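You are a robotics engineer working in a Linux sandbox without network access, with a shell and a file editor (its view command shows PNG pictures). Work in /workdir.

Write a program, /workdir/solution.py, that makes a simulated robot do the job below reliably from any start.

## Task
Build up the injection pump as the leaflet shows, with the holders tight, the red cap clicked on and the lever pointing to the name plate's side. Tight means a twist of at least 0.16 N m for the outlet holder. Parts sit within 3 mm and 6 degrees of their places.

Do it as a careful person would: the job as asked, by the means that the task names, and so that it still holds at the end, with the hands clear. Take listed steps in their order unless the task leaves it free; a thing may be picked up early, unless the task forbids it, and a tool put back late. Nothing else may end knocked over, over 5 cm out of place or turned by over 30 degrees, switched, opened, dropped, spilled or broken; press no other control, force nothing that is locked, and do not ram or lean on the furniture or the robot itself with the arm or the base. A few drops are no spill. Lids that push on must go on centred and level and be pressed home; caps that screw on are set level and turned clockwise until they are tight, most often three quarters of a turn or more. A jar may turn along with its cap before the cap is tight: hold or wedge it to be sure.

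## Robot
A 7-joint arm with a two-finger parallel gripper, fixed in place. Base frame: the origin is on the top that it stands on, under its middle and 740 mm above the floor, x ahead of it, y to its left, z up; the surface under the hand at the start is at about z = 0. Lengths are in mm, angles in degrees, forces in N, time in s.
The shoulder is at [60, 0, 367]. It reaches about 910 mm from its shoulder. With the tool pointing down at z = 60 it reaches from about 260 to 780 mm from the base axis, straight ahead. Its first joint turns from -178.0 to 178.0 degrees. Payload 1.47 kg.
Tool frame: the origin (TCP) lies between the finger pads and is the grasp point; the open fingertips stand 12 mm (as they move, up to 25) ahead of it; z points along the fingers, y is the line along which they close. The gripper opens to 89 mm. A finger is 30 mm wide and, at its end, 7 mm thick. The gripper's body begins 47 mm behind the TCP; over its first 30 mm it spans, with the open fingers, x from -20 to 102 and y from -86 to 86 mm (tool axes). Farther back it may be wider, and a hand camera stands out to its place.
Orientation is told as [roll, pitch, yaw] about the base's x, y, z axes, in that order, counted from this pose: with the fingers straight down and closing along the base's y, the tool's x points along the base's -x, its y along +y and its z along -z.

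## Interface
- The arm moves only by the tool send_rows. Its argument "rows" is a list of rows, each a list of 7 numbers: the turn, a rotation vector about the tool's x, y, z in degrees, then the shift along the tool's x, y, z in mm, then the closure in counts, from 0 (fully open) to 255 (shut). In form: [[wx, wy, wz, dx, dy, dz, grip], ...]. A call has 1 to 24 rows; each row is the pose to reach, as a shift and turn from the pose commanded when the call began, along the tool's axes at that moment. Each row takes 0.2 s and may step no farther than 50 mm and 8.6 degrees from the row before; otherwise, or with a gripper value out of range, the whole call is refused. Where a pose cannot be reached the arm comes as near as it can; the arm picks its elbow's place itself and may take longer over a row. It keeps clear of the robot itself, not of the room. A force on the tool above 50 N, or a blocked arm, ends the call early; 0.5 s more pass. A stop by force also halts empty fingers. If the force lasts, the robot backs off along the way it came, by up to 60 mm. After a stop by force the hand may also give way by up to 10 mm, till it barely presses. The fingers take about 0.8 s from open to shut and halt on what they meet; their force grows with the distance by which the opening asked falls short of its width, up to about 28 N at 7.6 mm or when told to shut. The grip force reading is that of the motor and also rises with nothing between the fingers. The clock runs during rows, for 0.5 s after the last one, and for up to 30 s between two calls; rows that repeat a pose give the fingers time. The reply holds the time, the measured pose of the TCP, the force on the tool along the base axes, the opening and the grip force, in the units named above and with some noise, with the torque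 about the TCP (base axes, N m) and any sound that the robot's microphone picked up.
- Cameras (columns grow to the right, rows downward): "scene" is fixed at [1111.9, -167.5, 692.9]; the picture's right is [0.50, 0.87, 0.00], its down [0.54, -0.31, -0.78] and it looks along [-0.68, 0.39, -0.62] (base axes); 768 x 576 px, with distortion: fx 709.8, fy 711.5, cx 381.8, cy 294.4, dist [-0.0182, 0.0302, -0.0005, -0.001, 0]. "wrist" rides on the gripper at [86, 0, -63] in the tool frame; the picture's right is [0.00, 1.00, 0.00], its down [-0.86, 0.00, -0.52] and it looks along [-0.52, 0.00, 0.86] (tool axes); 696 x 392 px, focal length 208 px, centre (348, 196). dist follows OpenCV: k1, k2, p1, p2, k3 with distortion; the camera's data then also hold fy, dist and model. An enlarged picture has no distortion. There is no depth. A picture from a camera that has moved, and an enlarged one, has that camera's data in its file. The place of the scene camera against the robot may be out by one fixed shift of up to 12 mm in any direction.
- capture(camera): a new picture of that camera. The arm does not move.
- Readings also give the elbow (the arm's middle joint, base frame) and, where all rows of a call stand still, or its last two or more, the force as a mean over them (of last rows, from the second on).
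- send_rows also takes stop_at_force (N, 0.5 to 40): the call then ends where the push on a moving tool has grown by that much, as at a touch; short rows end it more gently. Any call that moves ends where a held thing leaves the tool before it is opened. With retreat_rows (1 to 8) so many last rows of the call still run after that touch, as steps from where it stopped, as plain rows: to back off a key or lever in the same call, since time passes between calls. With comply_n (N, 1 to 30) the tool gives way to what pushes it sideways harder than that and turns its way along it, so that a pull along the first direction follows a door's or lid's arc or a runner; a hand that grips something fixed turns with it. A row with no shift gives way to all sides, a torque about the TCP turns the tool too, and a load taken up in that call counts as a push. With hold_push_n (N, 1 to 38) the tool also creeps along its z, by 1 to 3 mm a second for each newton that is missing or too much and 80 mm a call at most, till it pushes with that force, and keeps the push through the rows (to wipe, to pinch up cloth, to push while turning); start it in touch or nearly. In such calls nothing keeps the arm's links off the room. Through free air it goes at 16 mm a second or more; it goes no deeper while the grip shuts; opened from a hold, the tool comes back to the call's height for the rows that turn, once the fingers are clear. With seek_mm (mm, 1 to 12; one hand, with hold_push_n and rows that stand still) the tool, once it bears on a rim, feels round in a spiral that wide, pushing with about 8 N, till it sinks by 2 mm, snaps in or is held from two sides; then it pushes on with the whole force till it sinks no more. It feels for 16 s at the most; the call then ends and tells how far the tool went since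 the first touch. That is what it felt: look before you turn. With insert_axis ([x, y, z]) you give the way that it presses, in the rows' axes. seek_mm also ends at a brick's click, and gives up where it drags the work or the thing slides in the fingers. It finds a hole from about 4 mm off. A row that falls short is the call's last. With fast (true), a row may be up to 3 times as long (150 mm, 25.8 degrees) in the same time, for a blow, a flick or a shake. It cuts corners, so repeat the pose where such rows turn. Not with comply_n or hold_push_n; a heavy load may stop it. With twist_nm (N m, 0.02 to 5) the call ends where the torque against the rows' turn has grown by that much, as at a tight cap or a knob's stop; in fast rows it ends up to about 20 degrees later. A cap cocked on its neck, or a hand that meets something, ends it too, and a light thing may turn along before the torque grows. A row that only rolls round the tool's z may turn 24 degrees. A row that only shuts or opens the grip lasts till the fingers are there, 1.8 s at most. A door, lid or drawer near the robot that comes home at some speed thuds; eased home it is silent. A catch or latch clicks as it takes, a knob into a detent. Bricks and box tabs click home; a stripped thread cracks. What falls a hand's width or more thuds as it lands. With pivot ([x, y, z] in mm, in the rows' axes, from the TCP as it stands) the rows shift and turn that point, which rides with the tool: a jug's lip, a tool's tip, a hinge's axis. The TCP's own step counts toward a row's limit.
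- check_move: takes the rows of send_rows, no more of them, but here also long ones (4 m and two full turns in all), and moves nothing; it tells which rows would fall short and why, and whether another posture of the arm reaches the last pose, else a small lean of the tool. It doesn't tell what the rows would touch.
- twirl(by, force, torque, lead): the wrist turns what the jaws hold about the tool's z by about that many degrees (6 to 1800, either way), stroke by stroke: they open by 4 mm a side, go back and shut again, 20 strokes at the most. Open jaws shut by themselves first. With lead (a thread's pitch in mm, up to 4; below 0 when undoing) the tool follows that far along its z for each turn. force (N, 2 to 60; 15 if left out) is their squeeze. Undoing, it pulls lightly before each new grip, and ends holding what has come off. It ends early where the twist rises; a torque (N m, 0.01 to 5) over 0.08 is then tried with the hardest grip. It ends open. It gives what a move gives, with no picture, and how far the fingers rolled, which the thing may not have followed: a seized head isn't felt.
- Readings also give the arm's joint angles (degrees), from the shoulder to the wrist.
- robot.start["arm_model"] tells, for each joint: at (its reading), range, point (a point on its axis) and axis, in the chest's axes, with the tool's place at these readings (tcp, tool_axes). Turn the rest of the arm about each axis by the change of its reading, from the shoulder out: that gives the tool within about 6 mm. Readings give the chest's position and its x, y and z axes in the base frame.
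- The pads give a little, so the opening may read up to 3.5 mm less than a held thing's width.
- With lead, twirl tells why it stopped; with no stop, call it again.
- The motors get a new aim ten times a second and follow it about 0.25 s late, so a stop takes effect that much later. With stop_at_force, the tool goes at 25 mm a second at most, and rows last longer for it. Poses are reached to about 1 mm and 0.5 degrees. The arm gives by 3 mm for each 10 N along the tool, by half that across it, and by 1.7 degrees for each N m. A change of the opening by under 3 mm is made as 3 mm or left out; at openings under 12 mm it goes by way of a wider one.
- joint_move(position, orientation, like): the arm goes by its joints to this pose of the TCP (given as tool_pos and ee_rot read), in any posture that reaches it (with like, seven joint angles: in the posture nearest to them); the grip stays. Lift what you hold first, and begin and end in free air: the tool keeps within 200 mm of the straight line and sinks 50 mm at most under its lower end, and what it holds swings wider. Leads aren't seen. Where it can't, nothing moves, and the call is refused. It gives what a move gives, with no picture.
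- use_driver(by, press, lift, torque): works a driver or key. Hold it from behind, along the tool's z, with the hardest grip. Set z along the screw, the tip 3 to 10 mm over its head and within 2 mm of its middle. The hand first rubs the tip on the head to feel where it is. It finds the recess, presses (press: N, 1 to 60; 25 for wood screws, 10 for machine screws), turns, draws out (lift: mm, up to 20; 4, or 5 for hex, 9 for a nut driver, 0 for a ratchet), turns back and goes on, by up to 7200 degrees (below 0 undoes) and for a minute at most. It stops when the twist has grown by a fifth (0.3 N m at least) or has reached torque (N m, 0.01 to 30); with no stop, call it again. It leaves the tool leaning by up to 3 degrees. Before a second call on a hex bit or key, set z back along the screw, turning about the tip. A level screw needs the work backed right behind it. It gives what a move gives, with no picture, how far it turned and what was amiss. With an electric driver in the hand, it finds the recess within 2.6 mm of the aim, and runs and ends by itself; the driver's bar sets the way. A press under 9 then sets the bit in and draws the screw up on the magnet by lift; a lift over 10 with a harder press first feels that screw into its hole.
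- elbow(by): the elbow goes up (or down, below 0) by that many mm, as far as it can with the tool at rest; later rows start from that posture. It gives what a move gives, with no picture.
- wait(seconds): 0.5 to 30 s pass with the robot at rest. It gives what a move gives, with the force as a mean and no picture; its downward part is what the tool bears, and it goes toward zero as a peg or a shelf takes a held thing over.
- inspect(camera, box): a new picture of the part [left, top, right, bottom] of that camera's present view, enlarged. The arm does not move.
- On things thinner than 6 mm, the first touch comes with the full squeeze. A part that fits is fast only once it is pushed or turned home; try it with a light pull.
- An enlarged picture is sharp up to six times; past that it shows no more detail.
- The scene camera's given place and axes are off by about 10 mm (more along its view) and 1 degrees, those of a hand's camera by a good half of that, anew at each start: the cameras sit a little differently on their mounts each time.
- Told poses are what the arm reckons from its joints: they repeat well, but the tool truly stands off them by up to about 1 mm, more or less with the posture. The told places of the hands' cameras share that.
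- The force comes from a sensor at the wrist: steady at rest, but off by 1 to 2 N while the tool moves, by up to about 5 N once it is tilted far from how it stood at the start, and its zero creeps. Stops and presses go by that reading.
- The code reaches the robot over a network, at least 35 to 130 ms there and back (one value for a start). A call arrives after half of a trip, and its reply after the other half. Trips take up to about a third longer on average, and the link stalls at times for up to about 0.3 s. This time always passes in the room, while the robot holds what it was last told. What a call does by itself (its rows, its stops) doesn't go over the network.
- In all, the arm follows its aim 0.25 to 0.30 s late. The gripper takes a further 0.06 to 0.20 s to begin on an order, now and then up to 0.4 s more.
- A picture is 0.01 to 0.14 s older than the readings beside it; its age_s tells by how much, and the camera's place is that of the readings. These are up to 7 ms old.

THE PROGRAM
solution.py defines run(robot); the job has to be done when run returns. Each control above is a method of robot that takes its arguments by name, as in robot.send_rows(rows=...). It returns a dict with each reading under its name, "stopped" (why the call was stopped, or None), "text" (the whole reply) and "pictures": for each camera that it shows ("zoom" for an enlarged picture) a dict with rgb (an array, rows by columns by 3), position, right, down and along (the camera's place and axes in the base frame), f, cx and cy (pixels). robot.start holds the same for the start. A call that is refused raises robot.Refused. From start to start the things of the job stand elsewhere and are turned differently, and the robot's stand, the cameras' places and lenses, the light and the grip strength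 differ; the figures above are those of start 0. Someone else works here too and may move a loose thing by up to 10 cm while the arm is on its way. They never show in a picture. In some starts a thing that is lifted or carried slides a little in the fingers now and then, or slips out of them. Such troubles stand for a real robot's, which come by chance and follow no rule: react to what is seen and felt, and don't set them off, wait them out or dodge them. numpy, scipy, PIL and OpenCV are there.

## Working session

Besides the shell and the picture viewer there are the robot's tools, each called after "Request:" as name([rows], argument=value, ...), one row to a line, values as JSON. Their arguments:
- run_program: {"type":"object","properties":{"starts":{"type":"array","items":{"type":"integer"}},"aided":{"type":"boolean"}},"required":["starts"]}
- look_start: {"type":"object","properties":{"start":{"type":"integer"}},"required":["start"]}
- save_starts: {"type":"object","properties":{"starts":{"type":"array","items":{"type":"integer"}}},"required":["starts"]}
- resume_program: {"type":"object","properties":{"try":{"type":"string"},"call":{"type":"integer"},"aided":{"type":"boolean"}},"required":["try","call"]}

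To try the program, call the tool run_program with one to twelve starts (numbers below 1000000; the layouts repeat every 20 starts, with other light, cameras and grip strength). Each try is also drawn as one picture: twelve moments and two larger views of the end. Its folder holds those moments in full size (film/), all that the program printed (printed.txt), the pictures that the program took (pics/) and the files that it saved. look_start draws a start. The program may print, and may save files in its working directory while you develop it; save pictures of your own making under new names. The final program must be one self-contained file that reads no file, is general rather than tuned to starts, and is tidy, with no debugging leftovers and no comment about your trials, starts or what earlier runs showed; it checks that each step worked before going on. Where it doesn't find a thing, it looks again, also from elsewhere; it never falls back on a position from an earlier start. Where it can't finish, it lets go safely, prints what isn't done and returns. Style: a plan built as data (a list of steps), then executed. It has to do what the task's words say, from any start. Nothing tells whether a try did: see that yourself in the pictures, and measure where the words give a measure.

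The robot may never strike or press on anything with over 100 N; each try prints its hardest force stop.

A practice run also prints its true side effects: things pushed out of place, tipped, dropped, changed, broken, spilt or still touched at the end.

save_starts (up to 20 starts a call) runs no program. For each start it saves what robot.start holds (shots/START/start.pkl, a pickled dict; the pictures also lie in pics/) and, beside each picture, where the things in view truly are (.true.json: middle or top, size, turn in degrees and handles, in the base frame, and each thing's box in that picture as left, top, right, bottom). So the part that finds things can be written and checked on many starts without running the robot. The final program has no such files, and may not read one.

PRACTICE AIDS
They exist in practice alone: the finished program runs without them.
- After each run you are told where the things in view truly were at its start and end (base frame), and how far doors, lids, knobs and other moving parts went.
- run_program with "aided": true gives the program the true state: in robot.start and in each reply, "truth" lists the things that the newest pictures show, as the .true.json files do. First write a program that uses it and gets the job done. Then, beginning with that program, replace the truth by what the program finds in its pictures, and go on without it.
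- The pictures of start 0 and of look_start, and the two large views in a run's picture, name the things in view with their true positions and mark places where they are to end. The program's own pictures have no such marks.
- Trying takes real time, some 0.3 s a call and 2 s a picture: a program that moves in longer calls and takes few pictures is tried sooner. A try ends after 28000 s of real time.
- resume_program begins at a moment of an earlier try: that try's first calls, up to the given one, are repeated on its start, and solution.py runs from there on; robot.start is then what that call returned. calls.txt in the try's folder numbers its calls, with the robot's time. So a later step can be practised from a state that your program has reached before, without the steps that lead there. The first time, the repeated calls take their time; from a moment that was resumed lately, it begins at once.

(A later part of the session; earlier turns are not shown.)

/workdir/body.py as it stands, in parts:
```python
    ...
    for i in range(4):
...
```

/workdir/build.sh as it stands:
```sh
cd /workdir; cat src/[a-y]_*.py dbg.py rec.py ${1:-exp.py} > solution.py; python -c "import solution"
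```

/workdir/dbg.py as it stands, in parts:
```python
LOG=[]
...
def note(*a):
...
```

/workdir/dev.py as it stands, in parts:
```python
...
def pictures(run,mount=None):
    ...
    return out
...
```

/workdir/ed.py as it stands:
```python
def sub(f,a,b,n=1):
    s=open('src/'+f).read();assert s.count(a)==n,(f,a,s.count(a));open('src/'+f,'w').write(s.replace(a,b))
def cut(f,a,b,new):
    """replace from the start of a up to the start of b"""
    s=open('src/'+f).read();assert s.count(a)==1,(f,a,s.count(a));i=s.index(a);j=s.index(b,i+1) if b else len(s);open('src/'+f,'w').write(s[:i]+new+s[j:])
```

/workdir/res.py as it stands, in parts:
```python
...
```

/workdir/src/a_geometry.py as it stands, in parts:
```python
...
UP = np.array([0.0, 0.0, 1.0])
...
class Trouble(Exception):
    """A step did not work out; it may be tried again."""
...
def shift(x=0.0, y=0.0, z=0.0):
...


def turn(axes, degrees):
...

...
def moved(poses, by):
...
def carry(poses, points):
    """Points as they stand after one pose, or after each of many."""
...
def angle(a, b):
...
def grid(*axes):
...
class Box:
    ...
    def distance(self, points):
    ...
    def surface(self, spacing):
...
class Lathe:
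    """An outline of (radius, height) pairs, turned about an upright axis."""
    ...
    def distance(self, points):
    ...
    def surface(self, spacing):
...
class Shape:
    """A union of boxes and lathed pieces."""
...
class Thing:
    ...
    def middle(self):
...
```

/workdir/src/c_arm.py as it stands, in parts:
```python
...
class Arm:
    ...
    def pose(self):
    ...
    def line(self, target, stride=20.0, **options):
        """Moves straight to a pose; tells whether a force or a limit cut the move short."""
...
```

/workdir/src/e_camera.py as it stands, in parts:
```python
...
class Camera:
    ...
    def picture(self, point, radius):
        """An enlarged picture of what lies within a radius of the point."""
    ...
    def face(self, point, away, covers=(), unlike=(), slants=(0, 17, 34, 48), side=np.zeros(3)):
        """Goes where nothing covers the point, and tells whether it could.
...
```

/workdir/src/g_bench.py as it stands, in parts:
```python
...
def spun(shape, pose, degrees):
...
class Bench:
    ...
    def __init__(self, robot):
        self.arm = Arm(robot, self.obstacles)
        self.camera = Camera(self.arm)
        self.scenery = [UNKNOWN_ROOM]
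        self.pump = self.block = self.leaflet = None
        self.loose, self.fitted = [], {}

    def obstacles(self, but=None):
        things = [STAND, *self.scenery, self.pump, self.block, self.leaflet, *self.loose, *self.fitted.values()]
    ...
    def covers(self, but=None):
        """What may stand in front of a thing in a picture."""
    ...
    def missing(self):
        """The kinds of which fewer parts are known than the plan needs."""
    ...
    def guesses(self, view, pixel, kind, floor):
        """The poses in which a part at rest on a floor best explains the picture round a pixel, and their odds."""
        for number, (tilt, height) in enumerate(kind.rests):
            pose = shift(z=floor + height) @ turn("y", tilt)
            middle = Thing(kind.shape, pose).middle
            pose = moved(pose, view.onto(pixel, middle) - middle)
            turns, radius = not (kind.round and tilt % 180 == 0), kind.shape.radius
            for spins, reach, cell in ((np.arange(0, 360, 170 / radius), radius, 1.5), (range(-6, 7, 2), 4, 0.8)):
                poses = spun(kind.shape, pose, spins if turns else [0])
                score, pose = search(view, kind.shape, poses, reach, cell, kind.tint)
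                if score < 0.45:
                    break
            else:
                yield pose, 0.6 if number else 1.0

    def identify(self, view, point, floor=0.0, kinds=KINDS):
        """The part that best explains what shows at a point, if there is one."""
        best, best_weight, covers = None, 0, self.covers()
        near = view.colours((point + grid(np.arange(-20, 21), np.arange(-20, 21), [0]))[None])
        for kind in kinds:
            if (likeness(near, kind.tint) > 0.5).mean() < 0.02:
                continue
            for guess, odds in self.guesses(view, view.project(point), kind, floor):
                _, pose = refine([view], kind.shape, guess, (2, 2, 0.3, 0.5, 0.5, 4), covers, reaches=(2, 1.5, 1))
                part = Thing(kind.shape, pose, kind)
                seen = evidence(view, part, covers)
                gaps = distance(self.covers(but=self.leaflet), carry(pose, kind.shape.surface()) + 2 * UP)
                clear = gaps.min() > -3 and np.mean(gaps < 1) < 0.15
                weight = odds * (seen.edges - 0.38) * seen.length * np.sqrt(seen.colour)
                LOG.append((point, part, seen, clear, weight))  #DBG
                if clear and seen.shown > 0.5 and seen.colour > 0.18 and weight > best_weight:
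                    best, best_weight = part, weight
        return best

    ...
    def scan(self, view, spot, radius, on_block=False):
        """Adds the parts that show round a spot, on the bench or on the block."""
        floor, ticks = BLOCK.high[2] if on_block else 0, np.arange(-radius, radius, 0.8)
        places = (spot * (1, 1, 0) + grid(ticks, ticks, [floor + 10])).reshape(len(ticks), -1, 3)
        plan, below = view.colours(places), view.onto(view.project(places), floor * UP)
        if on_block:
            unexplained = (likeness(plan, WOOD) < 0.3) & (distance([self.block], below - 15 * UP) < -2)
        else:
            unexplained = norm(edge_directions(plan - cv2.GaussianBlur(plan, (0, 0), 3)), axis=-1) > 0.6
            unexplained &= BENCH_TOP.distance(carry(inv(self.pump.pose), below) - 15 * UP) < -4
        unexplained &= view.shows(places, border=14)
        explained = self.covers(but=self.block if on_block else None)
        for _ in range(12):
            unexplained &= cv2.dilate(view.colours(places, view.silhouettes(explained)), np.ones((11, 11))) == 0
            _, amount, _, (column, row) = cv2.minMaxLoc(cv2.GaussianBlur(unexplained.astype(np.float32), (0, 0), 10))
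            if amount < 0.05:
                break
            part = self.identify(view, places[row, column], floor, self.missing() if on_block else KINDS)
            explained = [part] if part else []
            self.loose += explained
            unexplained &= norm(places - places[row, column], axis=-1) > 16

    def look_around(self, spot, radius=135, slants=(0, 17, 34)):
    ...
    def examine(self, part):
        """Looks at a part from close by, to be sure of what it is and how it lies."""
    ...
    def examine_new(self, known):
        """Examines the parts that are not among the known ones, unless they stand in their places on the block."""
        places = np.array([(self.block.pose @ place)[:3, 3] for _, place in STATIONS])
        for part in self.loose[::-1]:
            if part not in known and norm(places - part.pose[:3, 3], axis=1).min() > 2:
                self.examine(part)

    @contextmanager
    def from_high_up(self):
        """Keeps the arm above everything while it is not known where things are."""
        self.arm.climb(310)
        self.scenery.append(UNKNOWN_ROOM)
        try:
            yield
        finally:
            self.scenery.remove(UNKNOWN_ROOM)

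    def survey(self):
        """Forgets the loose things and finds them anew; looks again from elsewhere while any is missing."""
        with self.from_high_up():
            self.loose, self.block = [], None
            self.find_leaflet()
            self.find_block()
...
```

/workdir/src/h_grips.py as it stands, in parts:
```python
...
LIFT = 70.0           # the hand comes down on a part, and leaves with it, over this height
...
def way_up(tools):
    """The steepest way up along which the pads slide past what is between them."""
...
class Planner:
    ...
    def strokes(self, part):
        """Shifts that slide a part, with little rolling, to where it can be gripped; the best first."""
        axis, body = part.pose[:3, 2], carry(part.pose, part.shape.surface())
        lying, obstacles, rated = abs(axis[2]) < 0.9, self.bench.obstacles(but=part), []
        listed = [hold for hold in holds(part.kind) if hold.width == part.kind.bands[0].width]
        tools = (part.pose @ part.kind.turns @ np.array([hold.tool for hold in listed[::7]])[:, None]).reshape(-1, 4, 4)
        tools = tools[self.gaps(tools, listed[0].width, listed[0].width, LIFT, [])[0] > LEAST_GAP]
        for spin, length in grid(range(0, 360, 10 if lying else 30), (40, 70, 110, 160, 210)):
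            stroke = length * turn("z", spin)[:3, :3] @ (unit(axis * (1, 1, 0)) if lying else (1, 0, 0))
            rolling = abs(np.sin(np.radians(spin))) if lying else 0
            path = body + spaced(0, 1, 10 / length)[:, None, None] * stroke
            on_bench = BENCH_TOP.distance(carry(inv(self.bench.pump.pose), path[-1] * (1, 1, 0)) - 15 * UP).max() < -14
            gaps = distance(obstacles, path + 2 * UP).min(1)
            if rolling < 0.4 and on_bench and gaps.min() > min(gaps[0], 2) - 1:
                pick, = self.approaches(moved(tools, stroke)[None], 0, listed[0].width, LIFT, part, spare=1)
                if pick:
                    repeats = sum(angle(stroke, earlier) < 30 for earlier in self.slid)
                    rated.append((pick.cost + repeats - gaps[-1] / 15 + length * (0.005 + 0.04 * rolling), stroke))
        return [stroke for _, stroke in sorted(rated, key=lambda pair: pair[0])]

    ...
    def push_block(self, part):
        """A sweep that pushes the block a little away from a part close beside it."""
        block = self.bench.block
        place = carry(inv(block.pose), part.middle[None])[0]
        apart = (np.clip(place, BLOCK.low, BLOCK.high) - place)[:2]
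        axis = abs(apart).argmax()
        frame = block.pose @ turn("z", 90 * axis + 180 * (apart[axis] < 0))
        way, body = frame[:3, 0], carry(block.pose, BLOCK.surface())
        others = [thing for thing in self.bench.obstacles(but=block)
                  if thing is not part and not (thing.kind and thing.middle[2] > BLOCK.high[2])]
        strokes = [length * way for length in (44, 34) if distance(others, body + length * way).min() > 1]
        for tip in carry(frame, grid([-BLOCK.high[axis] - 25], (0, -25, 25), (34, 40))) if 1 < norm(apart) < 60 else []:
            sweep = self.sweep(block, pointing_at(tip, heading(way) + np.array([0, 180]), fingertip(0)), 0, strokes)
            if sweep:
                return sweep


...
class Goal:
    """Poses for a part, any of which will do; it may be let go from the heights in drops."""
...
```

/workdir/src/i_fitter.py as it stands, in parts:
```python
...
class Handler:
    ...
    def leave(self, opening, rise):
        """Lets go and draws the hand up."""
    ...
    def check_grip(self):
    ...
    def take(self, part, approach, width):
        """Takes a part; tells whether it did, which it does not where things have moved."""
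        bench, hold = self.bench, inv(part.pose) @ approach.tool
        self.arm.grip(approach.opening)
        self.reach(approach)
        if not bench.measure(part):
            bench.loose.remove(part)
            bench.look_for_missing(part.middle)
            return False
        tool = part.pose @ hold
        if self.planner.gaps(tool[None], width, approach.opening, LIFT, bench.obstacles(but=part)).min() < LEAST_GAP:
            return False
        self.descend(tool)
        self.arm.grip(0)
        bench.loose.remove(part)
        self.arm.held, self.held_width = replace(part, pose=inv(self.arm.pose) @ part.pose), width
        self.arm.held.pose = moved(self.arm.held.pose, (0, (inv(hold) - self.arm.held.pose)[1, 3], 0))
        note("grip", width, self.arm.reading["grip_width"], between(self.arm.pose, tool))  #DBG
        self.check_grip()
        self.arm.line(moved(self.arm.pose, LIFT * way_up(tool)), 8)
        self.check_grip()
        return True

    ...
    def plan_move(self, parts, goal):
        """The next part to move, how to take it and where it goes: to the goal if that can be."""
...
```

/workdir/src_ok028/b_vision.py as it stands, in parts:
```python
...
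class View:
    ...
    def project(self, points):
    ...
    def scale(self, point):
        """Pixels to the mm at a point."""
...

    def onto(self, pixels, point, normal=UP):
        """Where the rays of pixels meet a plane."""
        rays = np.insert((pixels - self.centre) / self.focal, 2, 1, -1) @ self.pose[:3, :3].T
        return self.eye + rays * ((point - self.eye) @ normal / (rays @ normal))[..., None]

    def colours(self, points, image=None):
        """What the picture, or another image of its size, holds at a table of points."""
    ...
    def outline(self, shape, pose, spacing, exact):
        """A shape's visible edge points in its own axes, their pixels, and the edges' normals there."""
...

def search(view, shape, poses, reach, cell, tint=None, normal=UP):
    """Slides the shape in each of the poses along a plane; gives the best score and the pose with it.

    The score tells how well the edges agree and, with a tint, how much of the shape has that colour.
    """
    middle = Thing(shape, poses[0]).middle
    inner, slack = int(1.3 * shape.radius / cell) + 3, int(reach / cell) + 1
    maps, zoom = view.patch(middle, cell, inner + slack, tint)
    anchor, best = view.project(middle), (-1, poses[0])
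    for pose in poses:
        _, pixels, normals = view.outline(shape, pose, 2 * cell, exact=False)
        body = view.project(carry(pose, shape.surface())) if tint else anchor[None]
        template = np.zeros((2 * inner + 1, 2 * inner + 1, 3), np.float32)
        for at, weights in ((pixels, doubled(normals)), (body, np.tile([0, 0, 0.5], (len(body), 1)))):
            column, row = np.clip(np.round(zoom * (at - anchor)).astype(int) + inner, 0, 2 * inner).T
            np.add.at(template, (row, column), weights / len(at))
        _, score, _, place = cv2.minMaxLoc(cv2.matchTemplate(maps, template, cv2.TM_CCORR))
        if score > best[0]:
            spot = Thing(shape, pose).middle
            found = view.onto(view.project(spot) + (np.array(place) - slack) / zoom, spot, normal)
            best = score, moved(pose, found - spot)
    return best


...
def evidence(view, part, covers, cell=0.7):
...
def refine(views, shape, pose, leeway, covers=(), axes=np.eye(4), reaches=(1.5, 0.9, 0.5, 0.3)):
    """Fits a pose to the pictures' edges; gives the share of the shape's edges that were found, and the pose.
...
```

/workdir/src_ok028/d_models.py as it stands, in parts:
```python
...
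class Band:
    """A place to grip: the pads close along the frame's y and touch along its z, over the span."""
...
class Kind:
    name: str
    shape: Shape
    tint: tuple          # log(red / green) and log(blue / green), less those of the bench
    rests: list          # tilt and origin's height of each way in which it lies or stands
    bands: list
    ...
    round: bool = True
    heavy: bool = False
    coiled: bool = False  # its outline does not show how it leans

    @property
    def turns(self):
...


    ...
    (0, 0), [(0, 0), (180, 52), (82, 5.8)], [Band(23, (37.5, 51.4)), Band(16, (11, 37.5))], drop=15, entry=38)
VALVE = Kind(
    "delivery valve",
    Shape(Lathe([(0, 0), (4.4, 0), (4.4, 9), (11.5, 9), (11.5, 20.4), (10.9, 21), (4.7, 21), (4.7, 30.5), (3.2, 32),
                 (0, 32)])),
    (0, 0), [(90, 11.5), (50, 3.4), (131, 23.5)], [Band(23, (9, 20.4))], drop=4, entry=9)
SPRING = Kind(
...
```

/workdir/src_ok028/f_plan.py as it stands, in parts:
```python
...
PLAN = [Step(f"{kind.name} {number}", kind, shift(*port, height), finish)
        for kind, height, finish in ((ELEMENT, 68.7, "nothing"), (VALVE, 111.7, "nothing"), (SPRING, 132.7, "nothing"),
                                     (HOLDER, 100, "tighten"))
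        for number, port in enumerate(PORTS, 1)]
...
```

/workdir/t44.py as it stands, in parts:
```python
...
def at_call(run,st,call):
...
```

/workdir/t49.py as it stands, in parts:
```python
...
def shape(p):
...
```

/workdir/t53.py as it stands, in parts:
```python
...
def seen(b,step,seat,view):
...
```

View /workdir/my/a.png

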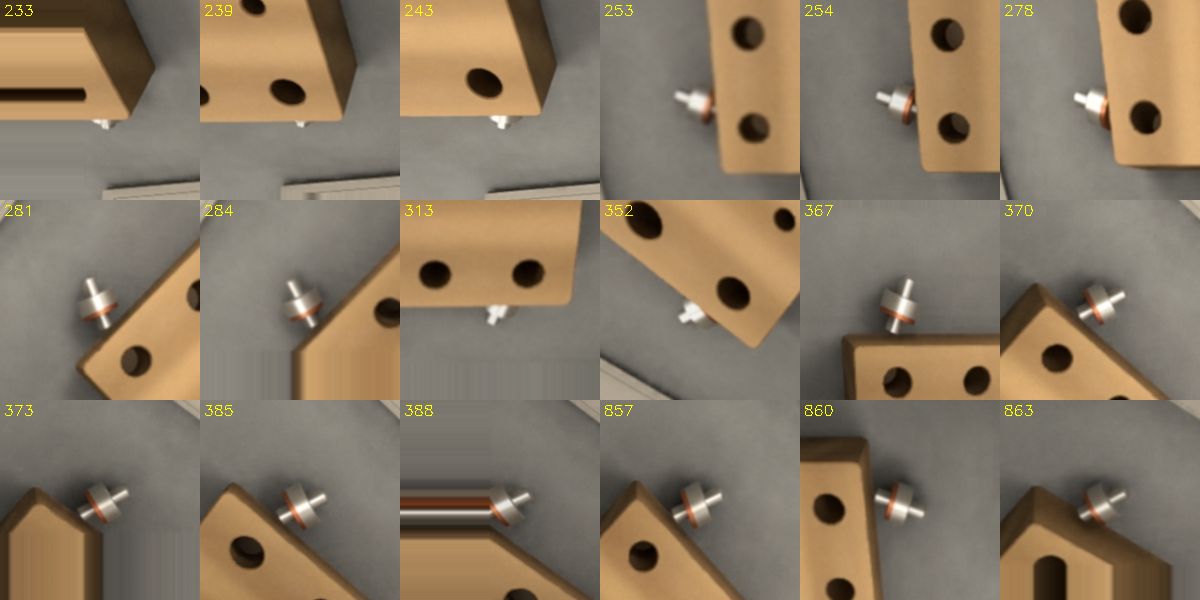

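```bash
cd /workdir && cat > t57.py <<'E'
from t44 import *
run='033_start313'
f,b,a=at_call(run,'state391',281);V={v.call:v for v in pictures(run,b.camera.mount)};P=np.array([551,362,11.])
print('block',b.block.pose[:3,3],'leaflet',b.leaflet.pose[:3,3],'pump',b.pump.pose[:3,3])
for c in (254,281,367,370,385,857):
    a.reading=[r for n,k,r in f.rec[:c+1] if 'tool_pos' in r][-1];v=V[c];v.image*=b.camera.gains.astype(np.float32);LOG.clear()
    part=b.identify(v,P);print(c,part and (part.kind.name,part.middle.round()))
    for pt,p,s,clear,w in LOG: print('    ',p.kind.name,p.middle.round(),'%.0f'%angle(p.pose[:3,2],UP),'sh %.2f e %.2f c %.2f'%(s.shown,s.edges,s.colour),clear,'%.1f'%w,'%.1f'%distance([b.block],carry(p.pose,p.shape.surface())+2*UP).min())
E
OMP_NUM_THREADS=1 python t57.py 2>&1 | cut -c1-200
```

```text
block [590.74 250.23   0.02] leaflet [382.51 417.12  11.07] pump [290.32 275.45   0.04]
254 None
     pumping element [557. 361.  26.] 0 sh 0.98 e 0.14 c 0.77 True -49.2 4.3
     pumping element [552. 365.  26.] 180 sh 0.94 e 0.14 c 0.78 True -22.3 8.8
     pumping element [538. 362.   9.] 82 sh 0.92 e 0.23 c 0.81 True -16.4 7.1
     delivery valve [554. 372.  12.] 90 sh 1.00 e 0.19 c 0.95 True -31.4 14.6
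     delivery valve [557. 364.  14.] 50 sh 0.93 e 0.28 c 0.79 True -9.3 7.5
     delivery valve [552. 370.  13.] 131 sh 1.00 e 0.32 c 0.88 True -5.3 10.5
     outlet holder [527. 312.  16.] 97 sh 0.10 e 0.96 c 0.63 False 17.2 -22.8
     outlet holder [541. 335.  17.] 90 sh 0.26 e 0.46 c 0.26 False 1.9 -22.1
     outlet holder [545. 320.  40.] 0 sh 0.53 e 0.31 c 0.66 False -6.2 -22.4
     lever [574. 360.   8.] 0 sh 0.67 e 0.19 c 0.83 True -39.3 5.9
     lever [570. 364.   5.] 176 sh 0.93 e 0.29 c 0.81 True -12.1 7.4
281 None
     pumping element [537. 360.  26.] 0 sh 1.00 e 0.27 c 0.74 True -18.1 3.7
     pumping element [534. 356.  26.] 180 sh 0.96 e 0.27 c 0.80 True -9.5 -0.9
     pumping element [577. 357.   9.] 82 sh 0.97 e 0.35 c 0.87 True -3.9 -0.5
     delivery valve [546. 370.  11.] 90 sh 1.00 e 0.24 c 0.87 True -20.9 11.0
     delivery valve [540. 366.  14.] 50 sh 1.00 e 0.27 c 0.87 True -11.9 9.2
     delivery valve [550. 368.  13.] 131 sh 1.00 e 0.25 c 0.80 True -11.2 9.9
     outlet holder [557. 327.  16.] 97 sh 0.05 e 0.83 c 0.37 False 5.3 -22.9
     outlet holder [558. 326.  17.] 90 sh 0.00 e 0.00 c 0.00 False -0.0 -22.9
     outlet holder [533. 332.  40.] 0 sh 0.73 e 0.30 c 0.66 False -9.7 -22.3
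     lever [547. 368.   8.] 0 sh 0.93 e 0.26 c 0.87 True -34.1 -2.9
     lever [568. 360.   5.] 176 sh 1.00 e 0.22 c 0.89 True -21.1 0.5
367 None
     pumping element [534. 360.  26.] 0 sh 1.00 e 0.24 c 0.75 True -27.7 3.7
     pumping element [544. 365.  26.] 180 sh 1.00 e 0.25 c 0.78 True -13.2 8.5
     pumping element [578. 358.   9.] 82 sh 1.00 e 0.28 c 0.89 True -14.1 1.0
     delivery valve [546. 369.  12.] 90 sh 1.00 e 0.23 c 0.87 True -23.2 11.0
     delivery valve [552. 369.  14.] 50 sh 1.00 e 0.22 c 0.90 True -18.2 11.2
     delivery valve [551. 370.  13.] 131 sh 1.00 e 0.21 c 0.91 True -16.8 11.7
     outlet holder [563. 324.  16.] 97 sh 0.00 e 0.00 c 0.00 False -0.0 -22.9
     outlet holder [560. 325.  17.] 90 sh 0.00 e 0.00 c 0.00 False -0.0 -22.9
     outlet holder [534. 330.  40.] 0 sh 0.65 e 0.35 c 0.65 False -3.7 -22.4
     lever [534. 363.   8.] 0 sh 1.00 e 0.20 c 0.95 True -60.1 1.2
     lever [556. 351.   5.] 176 sh 0.88 e 0.36 c 0.78 False -2.2 -5.4
370 None
     pumping element [529. 362.  26.] 0 sh 1.00 e 0.24 c 0.80 True -30.1 5.2
     pumping element [552. 368.  26.] 180 sh 1.00 e 0.10 c 0.87 True -32.3 11.2
     pumping element [570. 359.   9.] 82 sh 0.98 e 0.28 c 0.86 True -14.1 -1.4
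     delivery valve [556. 370.  12.] 90 sh 1.00 e 0.19 c 0.94 True -30.5 12.3
     delivery valve [552. 369.  14.] 50 sh 1.00 e 0.23 c 0.90 True -14.0 12.1
     delivery valve [557. 369.  13.] 131 sh 1.00 e 0.18 c 0.92 True -16.5 11.6
     outlet holder [544. 303.  16.] 97 sh 0.00 e 0.00 c 0.00 False -0.0 -23.0
     outlet holder [543. 304.  17.] 90 sh 0.00 e 0.00 c 0.00 False -0.0 -22.9
     outlet holder [531. 332.  40.] 0 sh 0.80 e 0.38 c 0.62 False 0.3 -22.3
     lever [556. 351.   8.] 0 sh 0.89 e 0.31 c 0.73 False -16.3 -4.2
     lever [524. 348.   5.] 176 sh 0.92 e 0.32 c 0.89 False -8.7 -4.8
385 None
     pumping element [539. 361.  26.] 0 sh 1.00 e 0.22 c 0.76 True -29.3 4.8
     pumping element [549. 364.  26.] 180 sh 1.00 e 0.23 c 0.76 True -14.6 7.6
     pumping element [578. 361.   9.] 82 sh 1.00 e 0.21 c 0.93 True -24.4 3.6
     delivery valve [560. 366.  12.] 90 sh 1.00 e 0.20 c 0.91 True -27.2 9.1
     delivery valve [554. 365.  14.] 50 sh 1.00 e 0.25 c 0.82 True -13.3 7.9
     delivery valve [553. 368.  13.] 131 sh 1.00 e 0.22 c 0.90 True -15.1 10.6
     outlet holder [534. 302.  16.] 97 sh 0.00 e 0.00 c 0.00 False -0.0 -22.9
     outlet holder [534. 303.  17.] 90 sh 0.00 e 0.00 c 0.00 False -0.0 -22.9
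     outlet holder [533. 327.  40.] 0 sh 0.55 e 0.08 c 0.73 False -29.7 -22.3
     lever [586. 351.   8.] 0 sh 0.89 e 0.18 c 0.90 False -53.1 -3.7
     lever [569. 360.   5.] 176 sh 1.00 e 0.24 c 0.90 True -17.8 0.2
857 None
     pumping element [533. 362.  26.] 0 sh 1.00 e 0.29 c 0.75 True -17.5 5.6
     pumping element [536. 355.  26.] 180 sh 0.96 e 0.29 c 0.64 True -7.8 -1.4
     pumping element [578. 358.   9.] 82 sh 1.00 e 0.28 c 0.88 True -14.7 0.3
     delivery valve [557. 365.  12.] 90 sh 1.00 e 0.24 c 0.85 True -22.4 8.0
     delivery valve [561. 359.  14.] 50 sh 1.00 e 0.28 c 0.84 True -10.3 1.0
     delivery valve [563. 358.  13.] 131 sh 1.00 e 0.30 c 0.85 True -6.6 1.2
     outlet holder [563. 322.  16.] 97 sh 0.00 e 0.00 c 0.00 False -0.0 -22.9
     outlet holder [562. 326.  17.] 90 sh 0.00 e 0.00 c 0.00 False -0.0 -22.9
     outlet holder [534. 330.  40.] 1 sh 0.65 e 0.38 c 0.65 False 0.4 -22.5
     lever [524. 346.   8.] 0 sh 0.92 e 0.26 c 0.85 False -34.3 -6.4
     lever [523. 346.   5.] 176 sh 0.90 e 0.28 c 0.86 False -13.5 -6.2
```

```bash
cd /workdir && cat > t58.py <<'E'
from t44 import *
run='033_start313'
f,b,a=at_call(run,'state391',281);V={v.call:v for v in pictures(run,b.camera.mount)};P=np.array([551,362,11.]);ims=[]
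for c in (281,367,370,385):
    a.reading=[r for n,k,r in f.rec[:c+1] if 'tool_pos' in r][-1];v=V[c];v.image*=b.camera.gains.astype(np.float32)
    pose=shift(z=11.5)@turn('y',90);pose=moved(pose,P*(1,1,0)-Thing(VALVE.shape,pose).middle*(1,1,0))
    s,p=search(v,VALVE.shape,spun(VALVE.shape,pose,range(0,360,5)),4,1.0);s2,p2=search(v,VALVE.shape,spun(VALVE.shape,pose,range(0,360,5)),22,1.5,(0,0))
    t=Thing(VALVE.shape,p,VALVE);print(c,s,t.middle,p[:3,2],evidence(v,t,[]),'|',s2,Thing(VALVE.shape,p2).middle)
    u=v.project(P);k=300/(60*v.scale(P));M=np.c_[k*np.eye(2),150-k*u];im=cv2.warpAffine(v.image[...,::-1].clip(0,255).astype(np.uint8),M,(300,300),flags=cv2.INTER_CUBIC)
    for x in v.outline(VALVE.shape,p,1.5,False)[1]: cv2.circle(im,tuple(np.round(k*(x-u)+150).astype(int).tolist()),1,(0,255,0),-1)
    ims.append(im)
cv2.imwrite('my/a.png',np.hstack(ims))
E
OMP_NUM_THREADS=1 python t58.py 2>&1 | cut -c1-330
```

```text
281 0.2998349666595459 [553.2  358.47  11.5 ] [1.   0.09 0.  ] Evidence(shown=np.float64(1.0), length=np.float64(159.0), edges=np.float64(0.21461820452656002), colour=np.float32(0.74993515)) | 0.8099611401557922 [546.47 372.52  11.5 ]
367 0.3107856810092926 [552.01 360.25  11.5 ] [-0.5  -0.87  0.  ] Evidence(shown=np.float64(1.0), length=np.float64(138.0), edges=np.float64(0.2938495013085269), colour=np.float32(0.6181529)) | 0.809815526008606 [557.16 364.73  11.5 ]
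370 0.3413475751876831 [548.78 361.36  11.5 ] [-0.17 -0.98  0.  ] Evidence(shown=np.float64(1.0), length=np.float64(138.0), edges=np.float64(0.2590468884419085), colour=np.float32(0.60653317)) | 0.7596075534820557 [539.95 377.83  11.5 ]
385 0.3402298390865326 [551.94 359.1   11.5 ] [-0.42 -0.91  0.  ] Evidence(shown=np.float64(1.0), length=np.float64(157.5), edges=np.float64(0.27165126628621444), colour=np.float32(0.5641894)) | 0.7727625370025635 [546.38 370.54  11.5 ]
```

View /workdir/my/a.png

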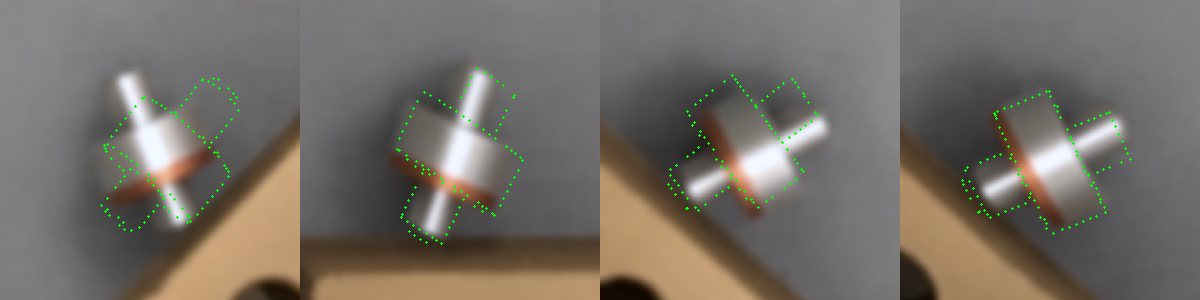

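```bash
cd /workdir && cat > body3.py <<'E'
    P=np.array([551,362,11.]);tried=[]
    for away,sl in ((250,30),(250,0),(200,17),(170,17),(170,30),(200,45)):
        if b.camera.face(P,away,b.obstacles(),unlike=tried,slants=(sl,)):
            tried.append(a.pose);v=b.camera.picture(P,50);LOG.clear();part=b.identify(v,P,0,[VALVE])
            print(robot.n,away,sl,part and part.middle.round(1),[('%.0f'%angle(p.pose[:3,2],UP),'e%.2f'%s.edges,clear) for pt,p,s,clear,w in LOG])
E
python res.py 033_start313 state391 body3.py; cat > t59.py <<'E'
from t44 import *
f,b,a=at_call('033_start313','state1020',1020)
print([(p.kind.name[:10],p.middle.round().tolist(),p.pose[:3,2].round(1).tolist()) for p in b.loose if p.kind is VALVE])
E
python t59.py
```

```text
[('delivery v', [581.0, 448.0, 13.0], [0.6, -0.4, -0.7])]
```

Request:
resume_program(try="033_start313", call=391)

```text
start 313: the program ran to its end; ended at 629 s after 22 calls; force stops 0; side effects: none; picture: runs/034_start313/film.png
truly, at the start (base frame, mm): pumping element middle [388.0, 46.0, 26.0], turned -118.0 degrees; delivery valve middle [540.0, 275.0, 53.0], turned 0.0 degrees; delivery spring middle [540.0, 225.0, 57.0], turned 0.0 degrees; pumping element middle [488.0, 310.0, 26.0], turned 167.0 degrees; delivery valve middle [590.0, 275.0, 53.0], turned 0.0 degrees; delivery spring middle [590.0, 225.0, 57.0], turned 0.0 degrees; pumping element middle [646.0, 460.0, 26.0], turned -46.0 degrees; delivery valve middle [640.0, 275.0, 53.0], turned 0.0 degrees; delivery spring middle [640.0, 225.0, 57.0], turned 0.0 degrees; dipstick middle [709.0, 329.0, 8.0], turned -176.0 degrees; speed lever middle [309.0, 94.0, 8.0], turned 174.0 degrees; outlet holder middle [408.0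, 148.0, 17.0], turned -153.0 degrees; outlet holder middle [239.0, 91.0, 17.0], turned -85.0 degrees; outlet holder middle [562.0, 78.0, 17.0], turned -162.0 degrees; breather cap middle [353.0, 351.0, 10.0], turned 177.0 degrees; pump parts block middle [590.0, 250.0, 27.0], turned 0.0 degrees
truly, at the end (base frame, mm): pumping element middle [232.0, 275.0, 95.0], turned -71.0 degrees; delivery valve middle [232.0, 275.0, 128.0], turned 28.0 degrees; delivery spring middle [540.0, 225.0, 57.0], turned 0.0 degrees; pumping element middle [290.0, 275.0, 95.0], turned -175.0 degrees; delivery valve middle [551.0, 362.0, 11.0], turned 159.0 degrees; delivery spring middle [590.0, 225.0, 57.0], turned 0.0 degrees; pumping element middle [348.0, 275.0, 95.0], turned 72.0 degrees; delivery valve middle [640.0, 275.0, 53.0], turned 0.0 degrees; delivery spring middle [640.0, 225.0, 57.0], turned 0.0 degrees; dipstick middle [709.0, 329.0, 8.0], turned -176.0 degrees; speed lever middle [309.0, 94.0, 8.0], turned 174.0 degrees; outlet holder middle [408.0, 148.0, 17.0], turned -153.0 degrees; outlet holder middle [239.0, 91.0, 17.0], turned -85.0 degrees; outlet holder middle [562.0, 78.0, 17.0], turned -162.0 degrees; breather cap middle [353.0, 351.0, 10.0], turned 177.0 degrees; pump parts block middle [590.0, 250.0, 27.0], turned 0.0 degrees
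4 250 30 None [('90', 'e0.26', np.True_), ('50', 'e0.22', np.True_), ('131', 'e0.28', np.True_)]
8 250 0 None [('90', 'e0.31', np.True_), ('50', 'e0.30', np.True_), ('131', 'e0.32', np.True_)]
12 200 17 None [('90', 'e0.26', np.True_), ('50', 'e0.27', np.True_), ('131', 'e0.25', np.True_)]
16 170 17 None [('90', 'e0.32', np.True_), ('50', 'e0.30', np.True_), ('131', 'e0.31', np.True_)]
19 170 30 None [('90', 'e0.32', np.True_), ('50', 'e0.34', np.True_), ('131', 'e0.30', np.True_)]
22 200 45 None [('90', 'e0.24', np.True_), ('50', 'e0.18', np.True_), ('131', 'e0.15', np.True_)]
```

```bash
cd /workdir && cat > t58.py <<'E'
from t44 import *
run='034_start313'
f,b,a=at_call(run,'bench',1);V={v.call:v for v in pictures(run,b.camera.mount)};P=np.array([551,362,11.]);ims=[];ed=[]
for c in (4,8,12,16,19,22):
    a.reading=[r for n,k,r in f.rec[:c+1] if 'tool_pos' in r][-1];v=V[c];v.image*=b.camera.gains.astype(np.float32)
    pose=shift(z=11.5)@turn('y',90);pose=moved(pose,P*(1,1,0)-Thing(VALVE.shape,pose).middle*(1,1,0))
    s,p=search(v,VALVE.shape,spun(VALVE.shape,pose,range(55,85,2)),3,.6)
    t=Thing(VALVE.shape,p,VALVE);print(c,'%.2f'%s,t.middle.round(1),p[:3,2].round(2),['%.2f'%evidence(v,t,[],cell).edges for cell in(.3,.45,.7,1)],'%.2f'%refine([v],VALVE.shape,p,(2,2,.3,.5,.5,4),reaches=(2,1.5,1))[0])
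    u=v.project(P);k=210/(48*v.scale(P));M=np.c_[k*np.eye(2),105-k*u];im=cv2.warpAffine(v.image[...,::-1].clip(0,255).astype(np.uint8),M,(210,210),flags=cv2.INTER_CUBIC);ed.append(im.copy())
    for x in v.outline(VALVE.shape,p,1.5,False)[1]: cv2.circle(im,tuple(np.round(k*(x-u)+105).astype(int).tolist()),1,(0,255,0),-1)
    ims.append(im)
cv2.imwrite('my/a.png',np.vstack([np.hstack(ed),np.hstack(ims)]))
E
OMP_NUM_THREADS=1 python t58.py 2>&1 | cut -c1-330
```

```text
4 0.40 [551.  362.8  11.5] [0.36 0.93 0.  ] ['0.45', '0.45', '0.42', '0.31'] 0.82
8 0.49 [551.  362.   11.5] [0.36 0.93 0.  ] ['0.52', '0.52', '0.47', '0.38'] 0.87
12 0.48 [550.6 362.4  11.5] [0.36 0.93 0.  ] ['0.45', '0.47', '0.44', '0.37'] 0.81
16 0.44 [551.  362.   11.5] [0.36 0.93 0.  ] ['0.46', '0.44', '0.39', '0.32'] 0.87
19 0.39 [551.4 362.4  11.5] [0.36 0.93 0.  ] ['0.48', '0.44', '0.36', '0.27'] 0.83
22 0.61 [551.  362.6  11.5] [0.33 0.95 0.  ] ['0.57', '0.58', '0.53', '0.43'] 0.79
```

View /workdir/my/a.png

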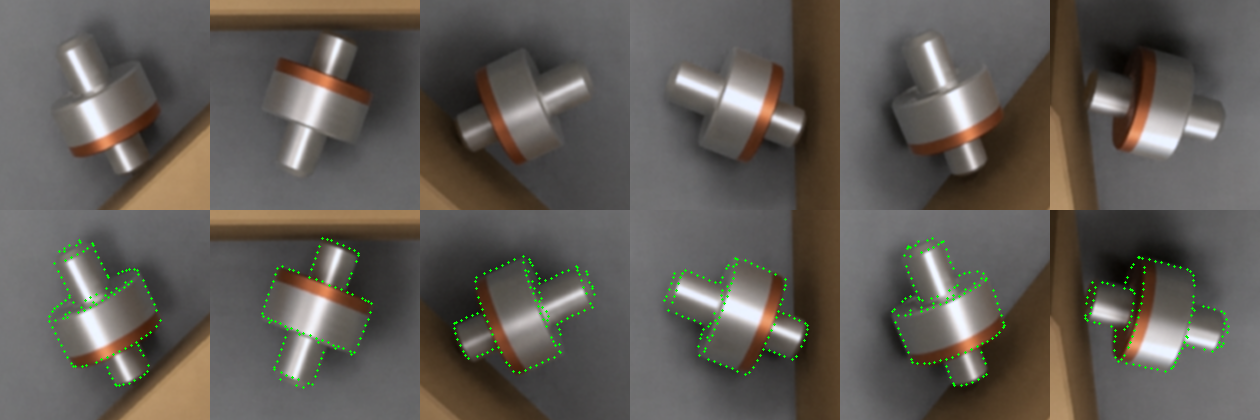

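```bash
cd /workdir && python - <<'E'
from ed import *
sub('d_models.py','''(4.4, 9), (11.5, 9), (11.5, 20.4), (10.9, 21), (4.7, 21), (4.7, 30.5), (3.2, 32),
                 (0, 32)])),''','''(4.4, 9), (11.5, 9), (11.5, 12), (11.5, 20.4), (10.9, 21), (4.7, 21), (4.7, 30.5),
                 (3.2, 32), (0, 32)])),''')
E
sh build.sh; cat > t60.py <<'E'
from t44 import *
P=np.array([551,362,11.]);views=[]
for run,st,cs in (('034_start313','bench',(4,8,12,16,19,22)),('033_start313','state391',(281,367,370,385,857))):
    f,b,a=at_call(run,st,1);V={v.call:v for v in pictures(run,b.camera.mount)}
    for c in cs: V[c].image*=b.camera.gains.astype(np.float32);views.append(V[c])
pose=shift(z=11.5)@turn('y',90);true=moved(turn('z',69)@pose,0);true=moved(true,(P-Thing(VALVE.shape,true).middle)*(1,1,0))
ring=carry(true,np.array([(-11.5,0,10.5)]));lg=np.log(np.vstack([v.colours(ring[None])[0] for v in views])+4);print((lg[:,::2]-lg[:,1:2]).round(2).tolist())
pose=moved(pose,(P+(5,4,0)-Thing(VALVE.shape,pose).middle)*(1,1,0))
for cell,tint in ((1.5,(0,0)),(.9,(0,0)),(.9,None),(.7,None),(.5,None)):
    out=[];t0=time.time()
    for v in views:
        s,p=search(v,VALVE.shape,spun(VALVE.shape,pose,np.arange(0,360,7.5)),22,cell,tint)
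        out.append('%s%.2f'%('+' if norm(p[:3,3]-true[:3,3])<3 else '-',s))
    print(cell,tint,out,'%.1f'%((time.time()-t0)/len(views)))
print(['%.2f'%evidence(v,Thing(VALVE.shape,refine([v],VALVE.shape,true,(2,2,.3,.5,.5,4),reaches=(2,1.5,1))[1],VALVE),[]).edges for v in views])
E
OMP_NUM_THREADS=1 python t60.py 2>&1 | cut -c1-330
```

```text
[[0.5600000023841858, -0.4399999976158142], [0.5, -0.4300000071525574], [0.5899999737739563, -0.46000000834465027], [0.5199999809265137, -0.4399999976158142], [0.5799999833106995, -0.4399999976158142], [0.4699999988079071, -0.3700000047683716], [0.3100000023841858, -0.23000000417232513], [0.4000000059604645, -0.30000001192092896
1.5 (0, 0) ['-0.86', '-0.87', '-0.78', '-0.82', '-0.83', '-0.74', '-0.83', '-0.79', '-0.77', '-0.84', '-0.75'] 0.1
0.9 (0, 0) ['-0.81', '+0.82', '+0.82', '-0.78', '-0.85', '+0.76', '-0.79', '-0.73', '-0.79', '-0.75', '-0.77'] 0.2
0.9 None ['-0.45', '+0.50', '+0.49', '+0.44', '+0.40', '+0.44', '-0.38', '+0.35', '-0.38', '+0.38', '+0.39'] 0.2
0.7 None ['-0.44', '+0.50', '+0.46', '+0.48', '+0.38', '+0.51', '-0.37', '+0.37', '-0.35', '+0.39', '+0.45'] 0.2
0.5 None ['-0.41', '+0.54', '+0.50', '+0.50', '+0.42', '+0.51', '-0.36', '+0.39', '+0.39', '+0.43', '+0.44'] 0.3
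['0.33', '0.52', '0.47', '0.46', '0.37', '0.49', '0.31', '0.36', '0.35', '0.36', '0.36']
```

```bash
cd /workdir && python - <<'E'
from ed import *
sub('d_models.py','''    coiled: bool = False  # its outline does not show how it leans
''','''    coiled: bool = False  # its outline does not show how it leans
    accent: object = None  # a small piece whose colour gives the part away
''')
sub('d_models.py','''VALVE = Kind(
''','''COPPER_RING = Kind("sealing ring", Shape(Lathe([(11.5, 9.8), (11.5, 11.2)])), (0.6, -0.43), [], [], drop=0, entry=0)
VALVE = Kind(
''')
sub('d_models.py','[Band(23, (9, 20.4))], drop=4, entry=9)','[Band(23, (9, 20.4))], drop=4, entry=9, accent=COPPER_RING)')
sub('b_vision.py','''def search(view, shape, poses, reach, cell, tint=None, normal=UP):
    """Slides the shape in each of the poses along a plane; gives the best score and the pose with it.

    The score tells how well the edges agree and, with a tint, how much of the shape has that colour.
''','''def search(view, shape, poses, reach, cell, tint=None, tinted=None):
    """Slides the shape in each of the poses along the level; gives the best score and the pose with it.

    The score tells how well the edges agree and, with a tint, how much of the shape or its tinted piece has it.
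''')
sub('b_vision.py','carry(pose, shape.surface())) if tint','carry(pose, (tinted or shape).surface())) if tint')
sub('b_vision.py','/ zoom, spot, normal)','/ zoom, spot)')
sub('b_vision.py','''    def onto(self, pixels, point, normal=UP):
        """Where the rays of pixels meet a plane."""''','''    def onto(self, pixels, point):
        """Where the rays of pixels meet the level of a point."""''')
sub('b_vision.py','''((point - self.eye) @ normal / (rays @ normal))[..., None]''','''(point - self.eye)[2] / rays[..., 2:]''')
sub('g_bench.py','''            turns, radius = not (kind.round and tilt % 180 == 0), kind.shape.radius
            for spins, reach, cell in ((np.arange(0, 360, 170 / radius), radius, 1.5), (range(-6, 7, 2), 4, 0.8)):
                poses = spun(kind.shape, pose, spins if turns else [0])
                score, pose = search(view, kind.shape, poses, reach, cell, kind.tint)
''','''            turns, radius, tinted = not (kind.round and tilt % 180 == 0), kind.shape.radius, kind.accent or kind
            coarse = 0.8 if kind.accent else 1.5
            for spins, reach, cell in ((np.arange(0, 360, 170 / radius), radius, coarse), (range(-6, 7, 2), 4, 0.8)):
                poses = spun(kind.shape, pose, spins if turns else [0])
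                score, pose = search(view, kind.shape, poses, reach, cell, tinted.tint, tinted.shape)
''')
sub('g_bench.py','''                gaps = distance(self.covers(but=self.leaflet), carry(pose, kind.shape.surface()) + 2 * UP)
                clear = gaps.min() > -3 and np.mean(gaps < 1) < 0.15
''','''                if kind.accent:
                    accent = evidence(view, Thing(kind.accent.shape, pose, kind.accent), covers + [part])
                    seen.edges += (accent.colour - 0.5) / 2
                body = carry(pose, kind.shape.surface()) + 2 * UP
                gaps = np.minimum(distance(self.covers(but=self.leaflet), body), distance([self.leaflet], body) + 6)
                clear = gaps.min() > -3 and np.mean(gaps < 1) < 0.15
''')
sub('g_bench.py','''        self.loose, self.fitted = [], {}
''','''        self.loose, self.fitted = [], {}
        self.marks = []  # size and place of what showed on the bench and fitted no part
''')
sub('g_bench.py','''            explained = [part] if part else []
            self.loose += explained
''','''            explained = [part] if part else []
            self.loose += explained
            self.marks += [] if part or on_block else [(amount, places[row, column])]
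''')
sub('g_bench.py','''                self.examine(part)

''','''                self.examine(part)
        self.examine_marks()

    def examine_marks(self):
        """While parts are missing, looks from close by at the largest marks that fitted no part."""
        places, self.marks = [place for _, place in sorted(self.marks, key=lambda mark: -mark[0])], []
        for _ in range(8):
            places = [place for place in places if distance(self.loose, place) > 8]
            if not places or not self.missing():
                break
            spot, places = places[0], [place for place in places if norm(place - places[0]) > 25]
            if self.camera.face(spot, 240, self.obstacles(), slants=(17, 0, 30, 45)):
                found = self.identify(self.camera.picture(spot, 70), spot, kinds=self.missing())
                note("mark", spot.round(), found and (found.kind.name, found.middle.round()))  #DBG
                self.loose += [found] if found else []

''')
# lift with care
sub('i_fitter.py','''        self.arm.line(moved(self.arm.pose, LIFT * way_up(tool)), 8)
        self.check_grip()
''','''        if self.arm.line(moved(self.arm.pose, LIFT * way_up(tool)), 8, stop_at_force=25, comply_n=3):
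            self.leave(approach.opening, LIFT)
            raise Trouble("the part did not come up with the hand")
        self.check_grip()
''')
sub('h_grips.py','''(40, 70, 110, 160, 210)):''','''(20, 40, 70, 110, 160, 210)):''')
sub('h_grips.py','''for spin, length in grid(range(0, 360, 10 if lying else 30),''','''for spin, length in grid(range(0, 360, 15 if lying else 30),''')
sub('h_grips.py','''if rolling < 0.4 and on_bench''','''if on_bench''')
sub('h_grips.py','''length * (0.005 + 0.04 * rolling)''','''length * (0.005 + 0.03 * rolling)''')
sub('h_grips.py','for length in (44, 34) if','for length in (44, 34, 26) if')
E
sh build.sh; cat > t60.py <<'E'
from t44 import *
P=np.array([551,362,11.])
for run,st,cs in (('034_start313','bench',(4,8,12,16,19,22)),('033_start313','state391',(254,281,367,370,385,857))):
    f,b,a=at_call(run,st,1);V={v.call:v for v in pictures(run,b.camera.mount)}
    for c in cs:
        a.reading=[r for n,k,r in f.rec[:c+1] if 'tool_pos' in r][-1];v=V[c];v.image*=b.camera.gains.astype(np.float32);LOG.clear();t0=time.time()
        part=b.identify(v,P+(4,3,0));print(c,part and (part.kind.name,part.middle.round(1),part.pose[:3,2].round(2)),[('%.0f'%angle(p.pose[:3,2],UP),'e%.2f'%s.edges,bool(clear)) for pt,p,s,clear,w in LOG if p.kind is VALVE],'%.1f'%(time.time()-t0))
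b.loose.append(Thing(VALVE.shape,moved(turn('z',69)@shift(z=11.5)@turn('y',90),(551-16*.358,362-16*.934,0)),VALVE));part=b.loose[-1];print(part.middle)
step=PLAN[5];goal=Goal([b.pump.pose@step.seat],[0,2,4],31);t0=time.time();m=f.plan_move([part],goal);print(m and (m[1][0].cost,m[2] is goal),time.time()-t0)
for fn in (f.planner.push_block,f.planner.drag): t0=time.time();s=fn(part);print(s and s[1],time.time()-t0)
E
OMP_NUM_THREADS=1 python t60.py 2>&1 | cut -c1-250
```

```text
4 None [('90', 'e0.04', False), ('50', 'e0.15', True), ('131', 'e0.20', True)] 2.7
8 ('delivery valve', array([551. , 362.1,  11.5]), array([0.35, 0.94, 0.  ])) [('90', 'e0.61', True), ('131', 'e0.06', True)] 2.6
12 ('delivery valve', array([550.9, 362. ,  11.5]), array([ 0.35,  0.94, -0.  ])) [('90', 'e0.57', True), ('50', 'e0.14', False), ('131', 'e-0.09', False)] 2.8
16 ('delivery valve', array([551.1, 362.1,  11.5]), array([ 0.35,  0.94, -0.  ])) [('90', 'e0.56', True), ('131', 'e-0.04', False)] 2.7
19 None [('90', 'e0.30', False), ('50', 'e0.41', False), ('131', 'e0.41', False)] 2.9
22 ('delivery valve', array([550.6, 362.2,  11.4]), array([0.35, 0.94, 0.  ])) [('90', 'e0.57', True), ('50', 'e-0.02', False), ('131', 'e0.12', False)] 2.8
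254 None [('90', 'e0.64', False)] 2.8
281 None [('90', 'e0.43', False), ('50', 'e0.09', False)] 2.7
367 None [('90', 'e0.33', True), ('50', 'e0.06', False)] 2.8
370 None [('90', 'e0.30', True)] 2.7
385 None [('90', 'e0.31', False)] 2.6
857 ('delivery valve', array([551.1, 362.3,  11.5]), array([0.35, 0.94, 0.  ])) [('90', 'e0.38', True), ('50', 'e0.10', False), ('131', 'e0.17', False)] 2.7
[551.01 361.99  11.5 ]
(np.float64(8.399337378839366), True) 2.855888843536377
[  0.21 -44.    -0.  ] 0.5174205303192139
[18.27  8.13  0.  ] 4.6247782707214355
```

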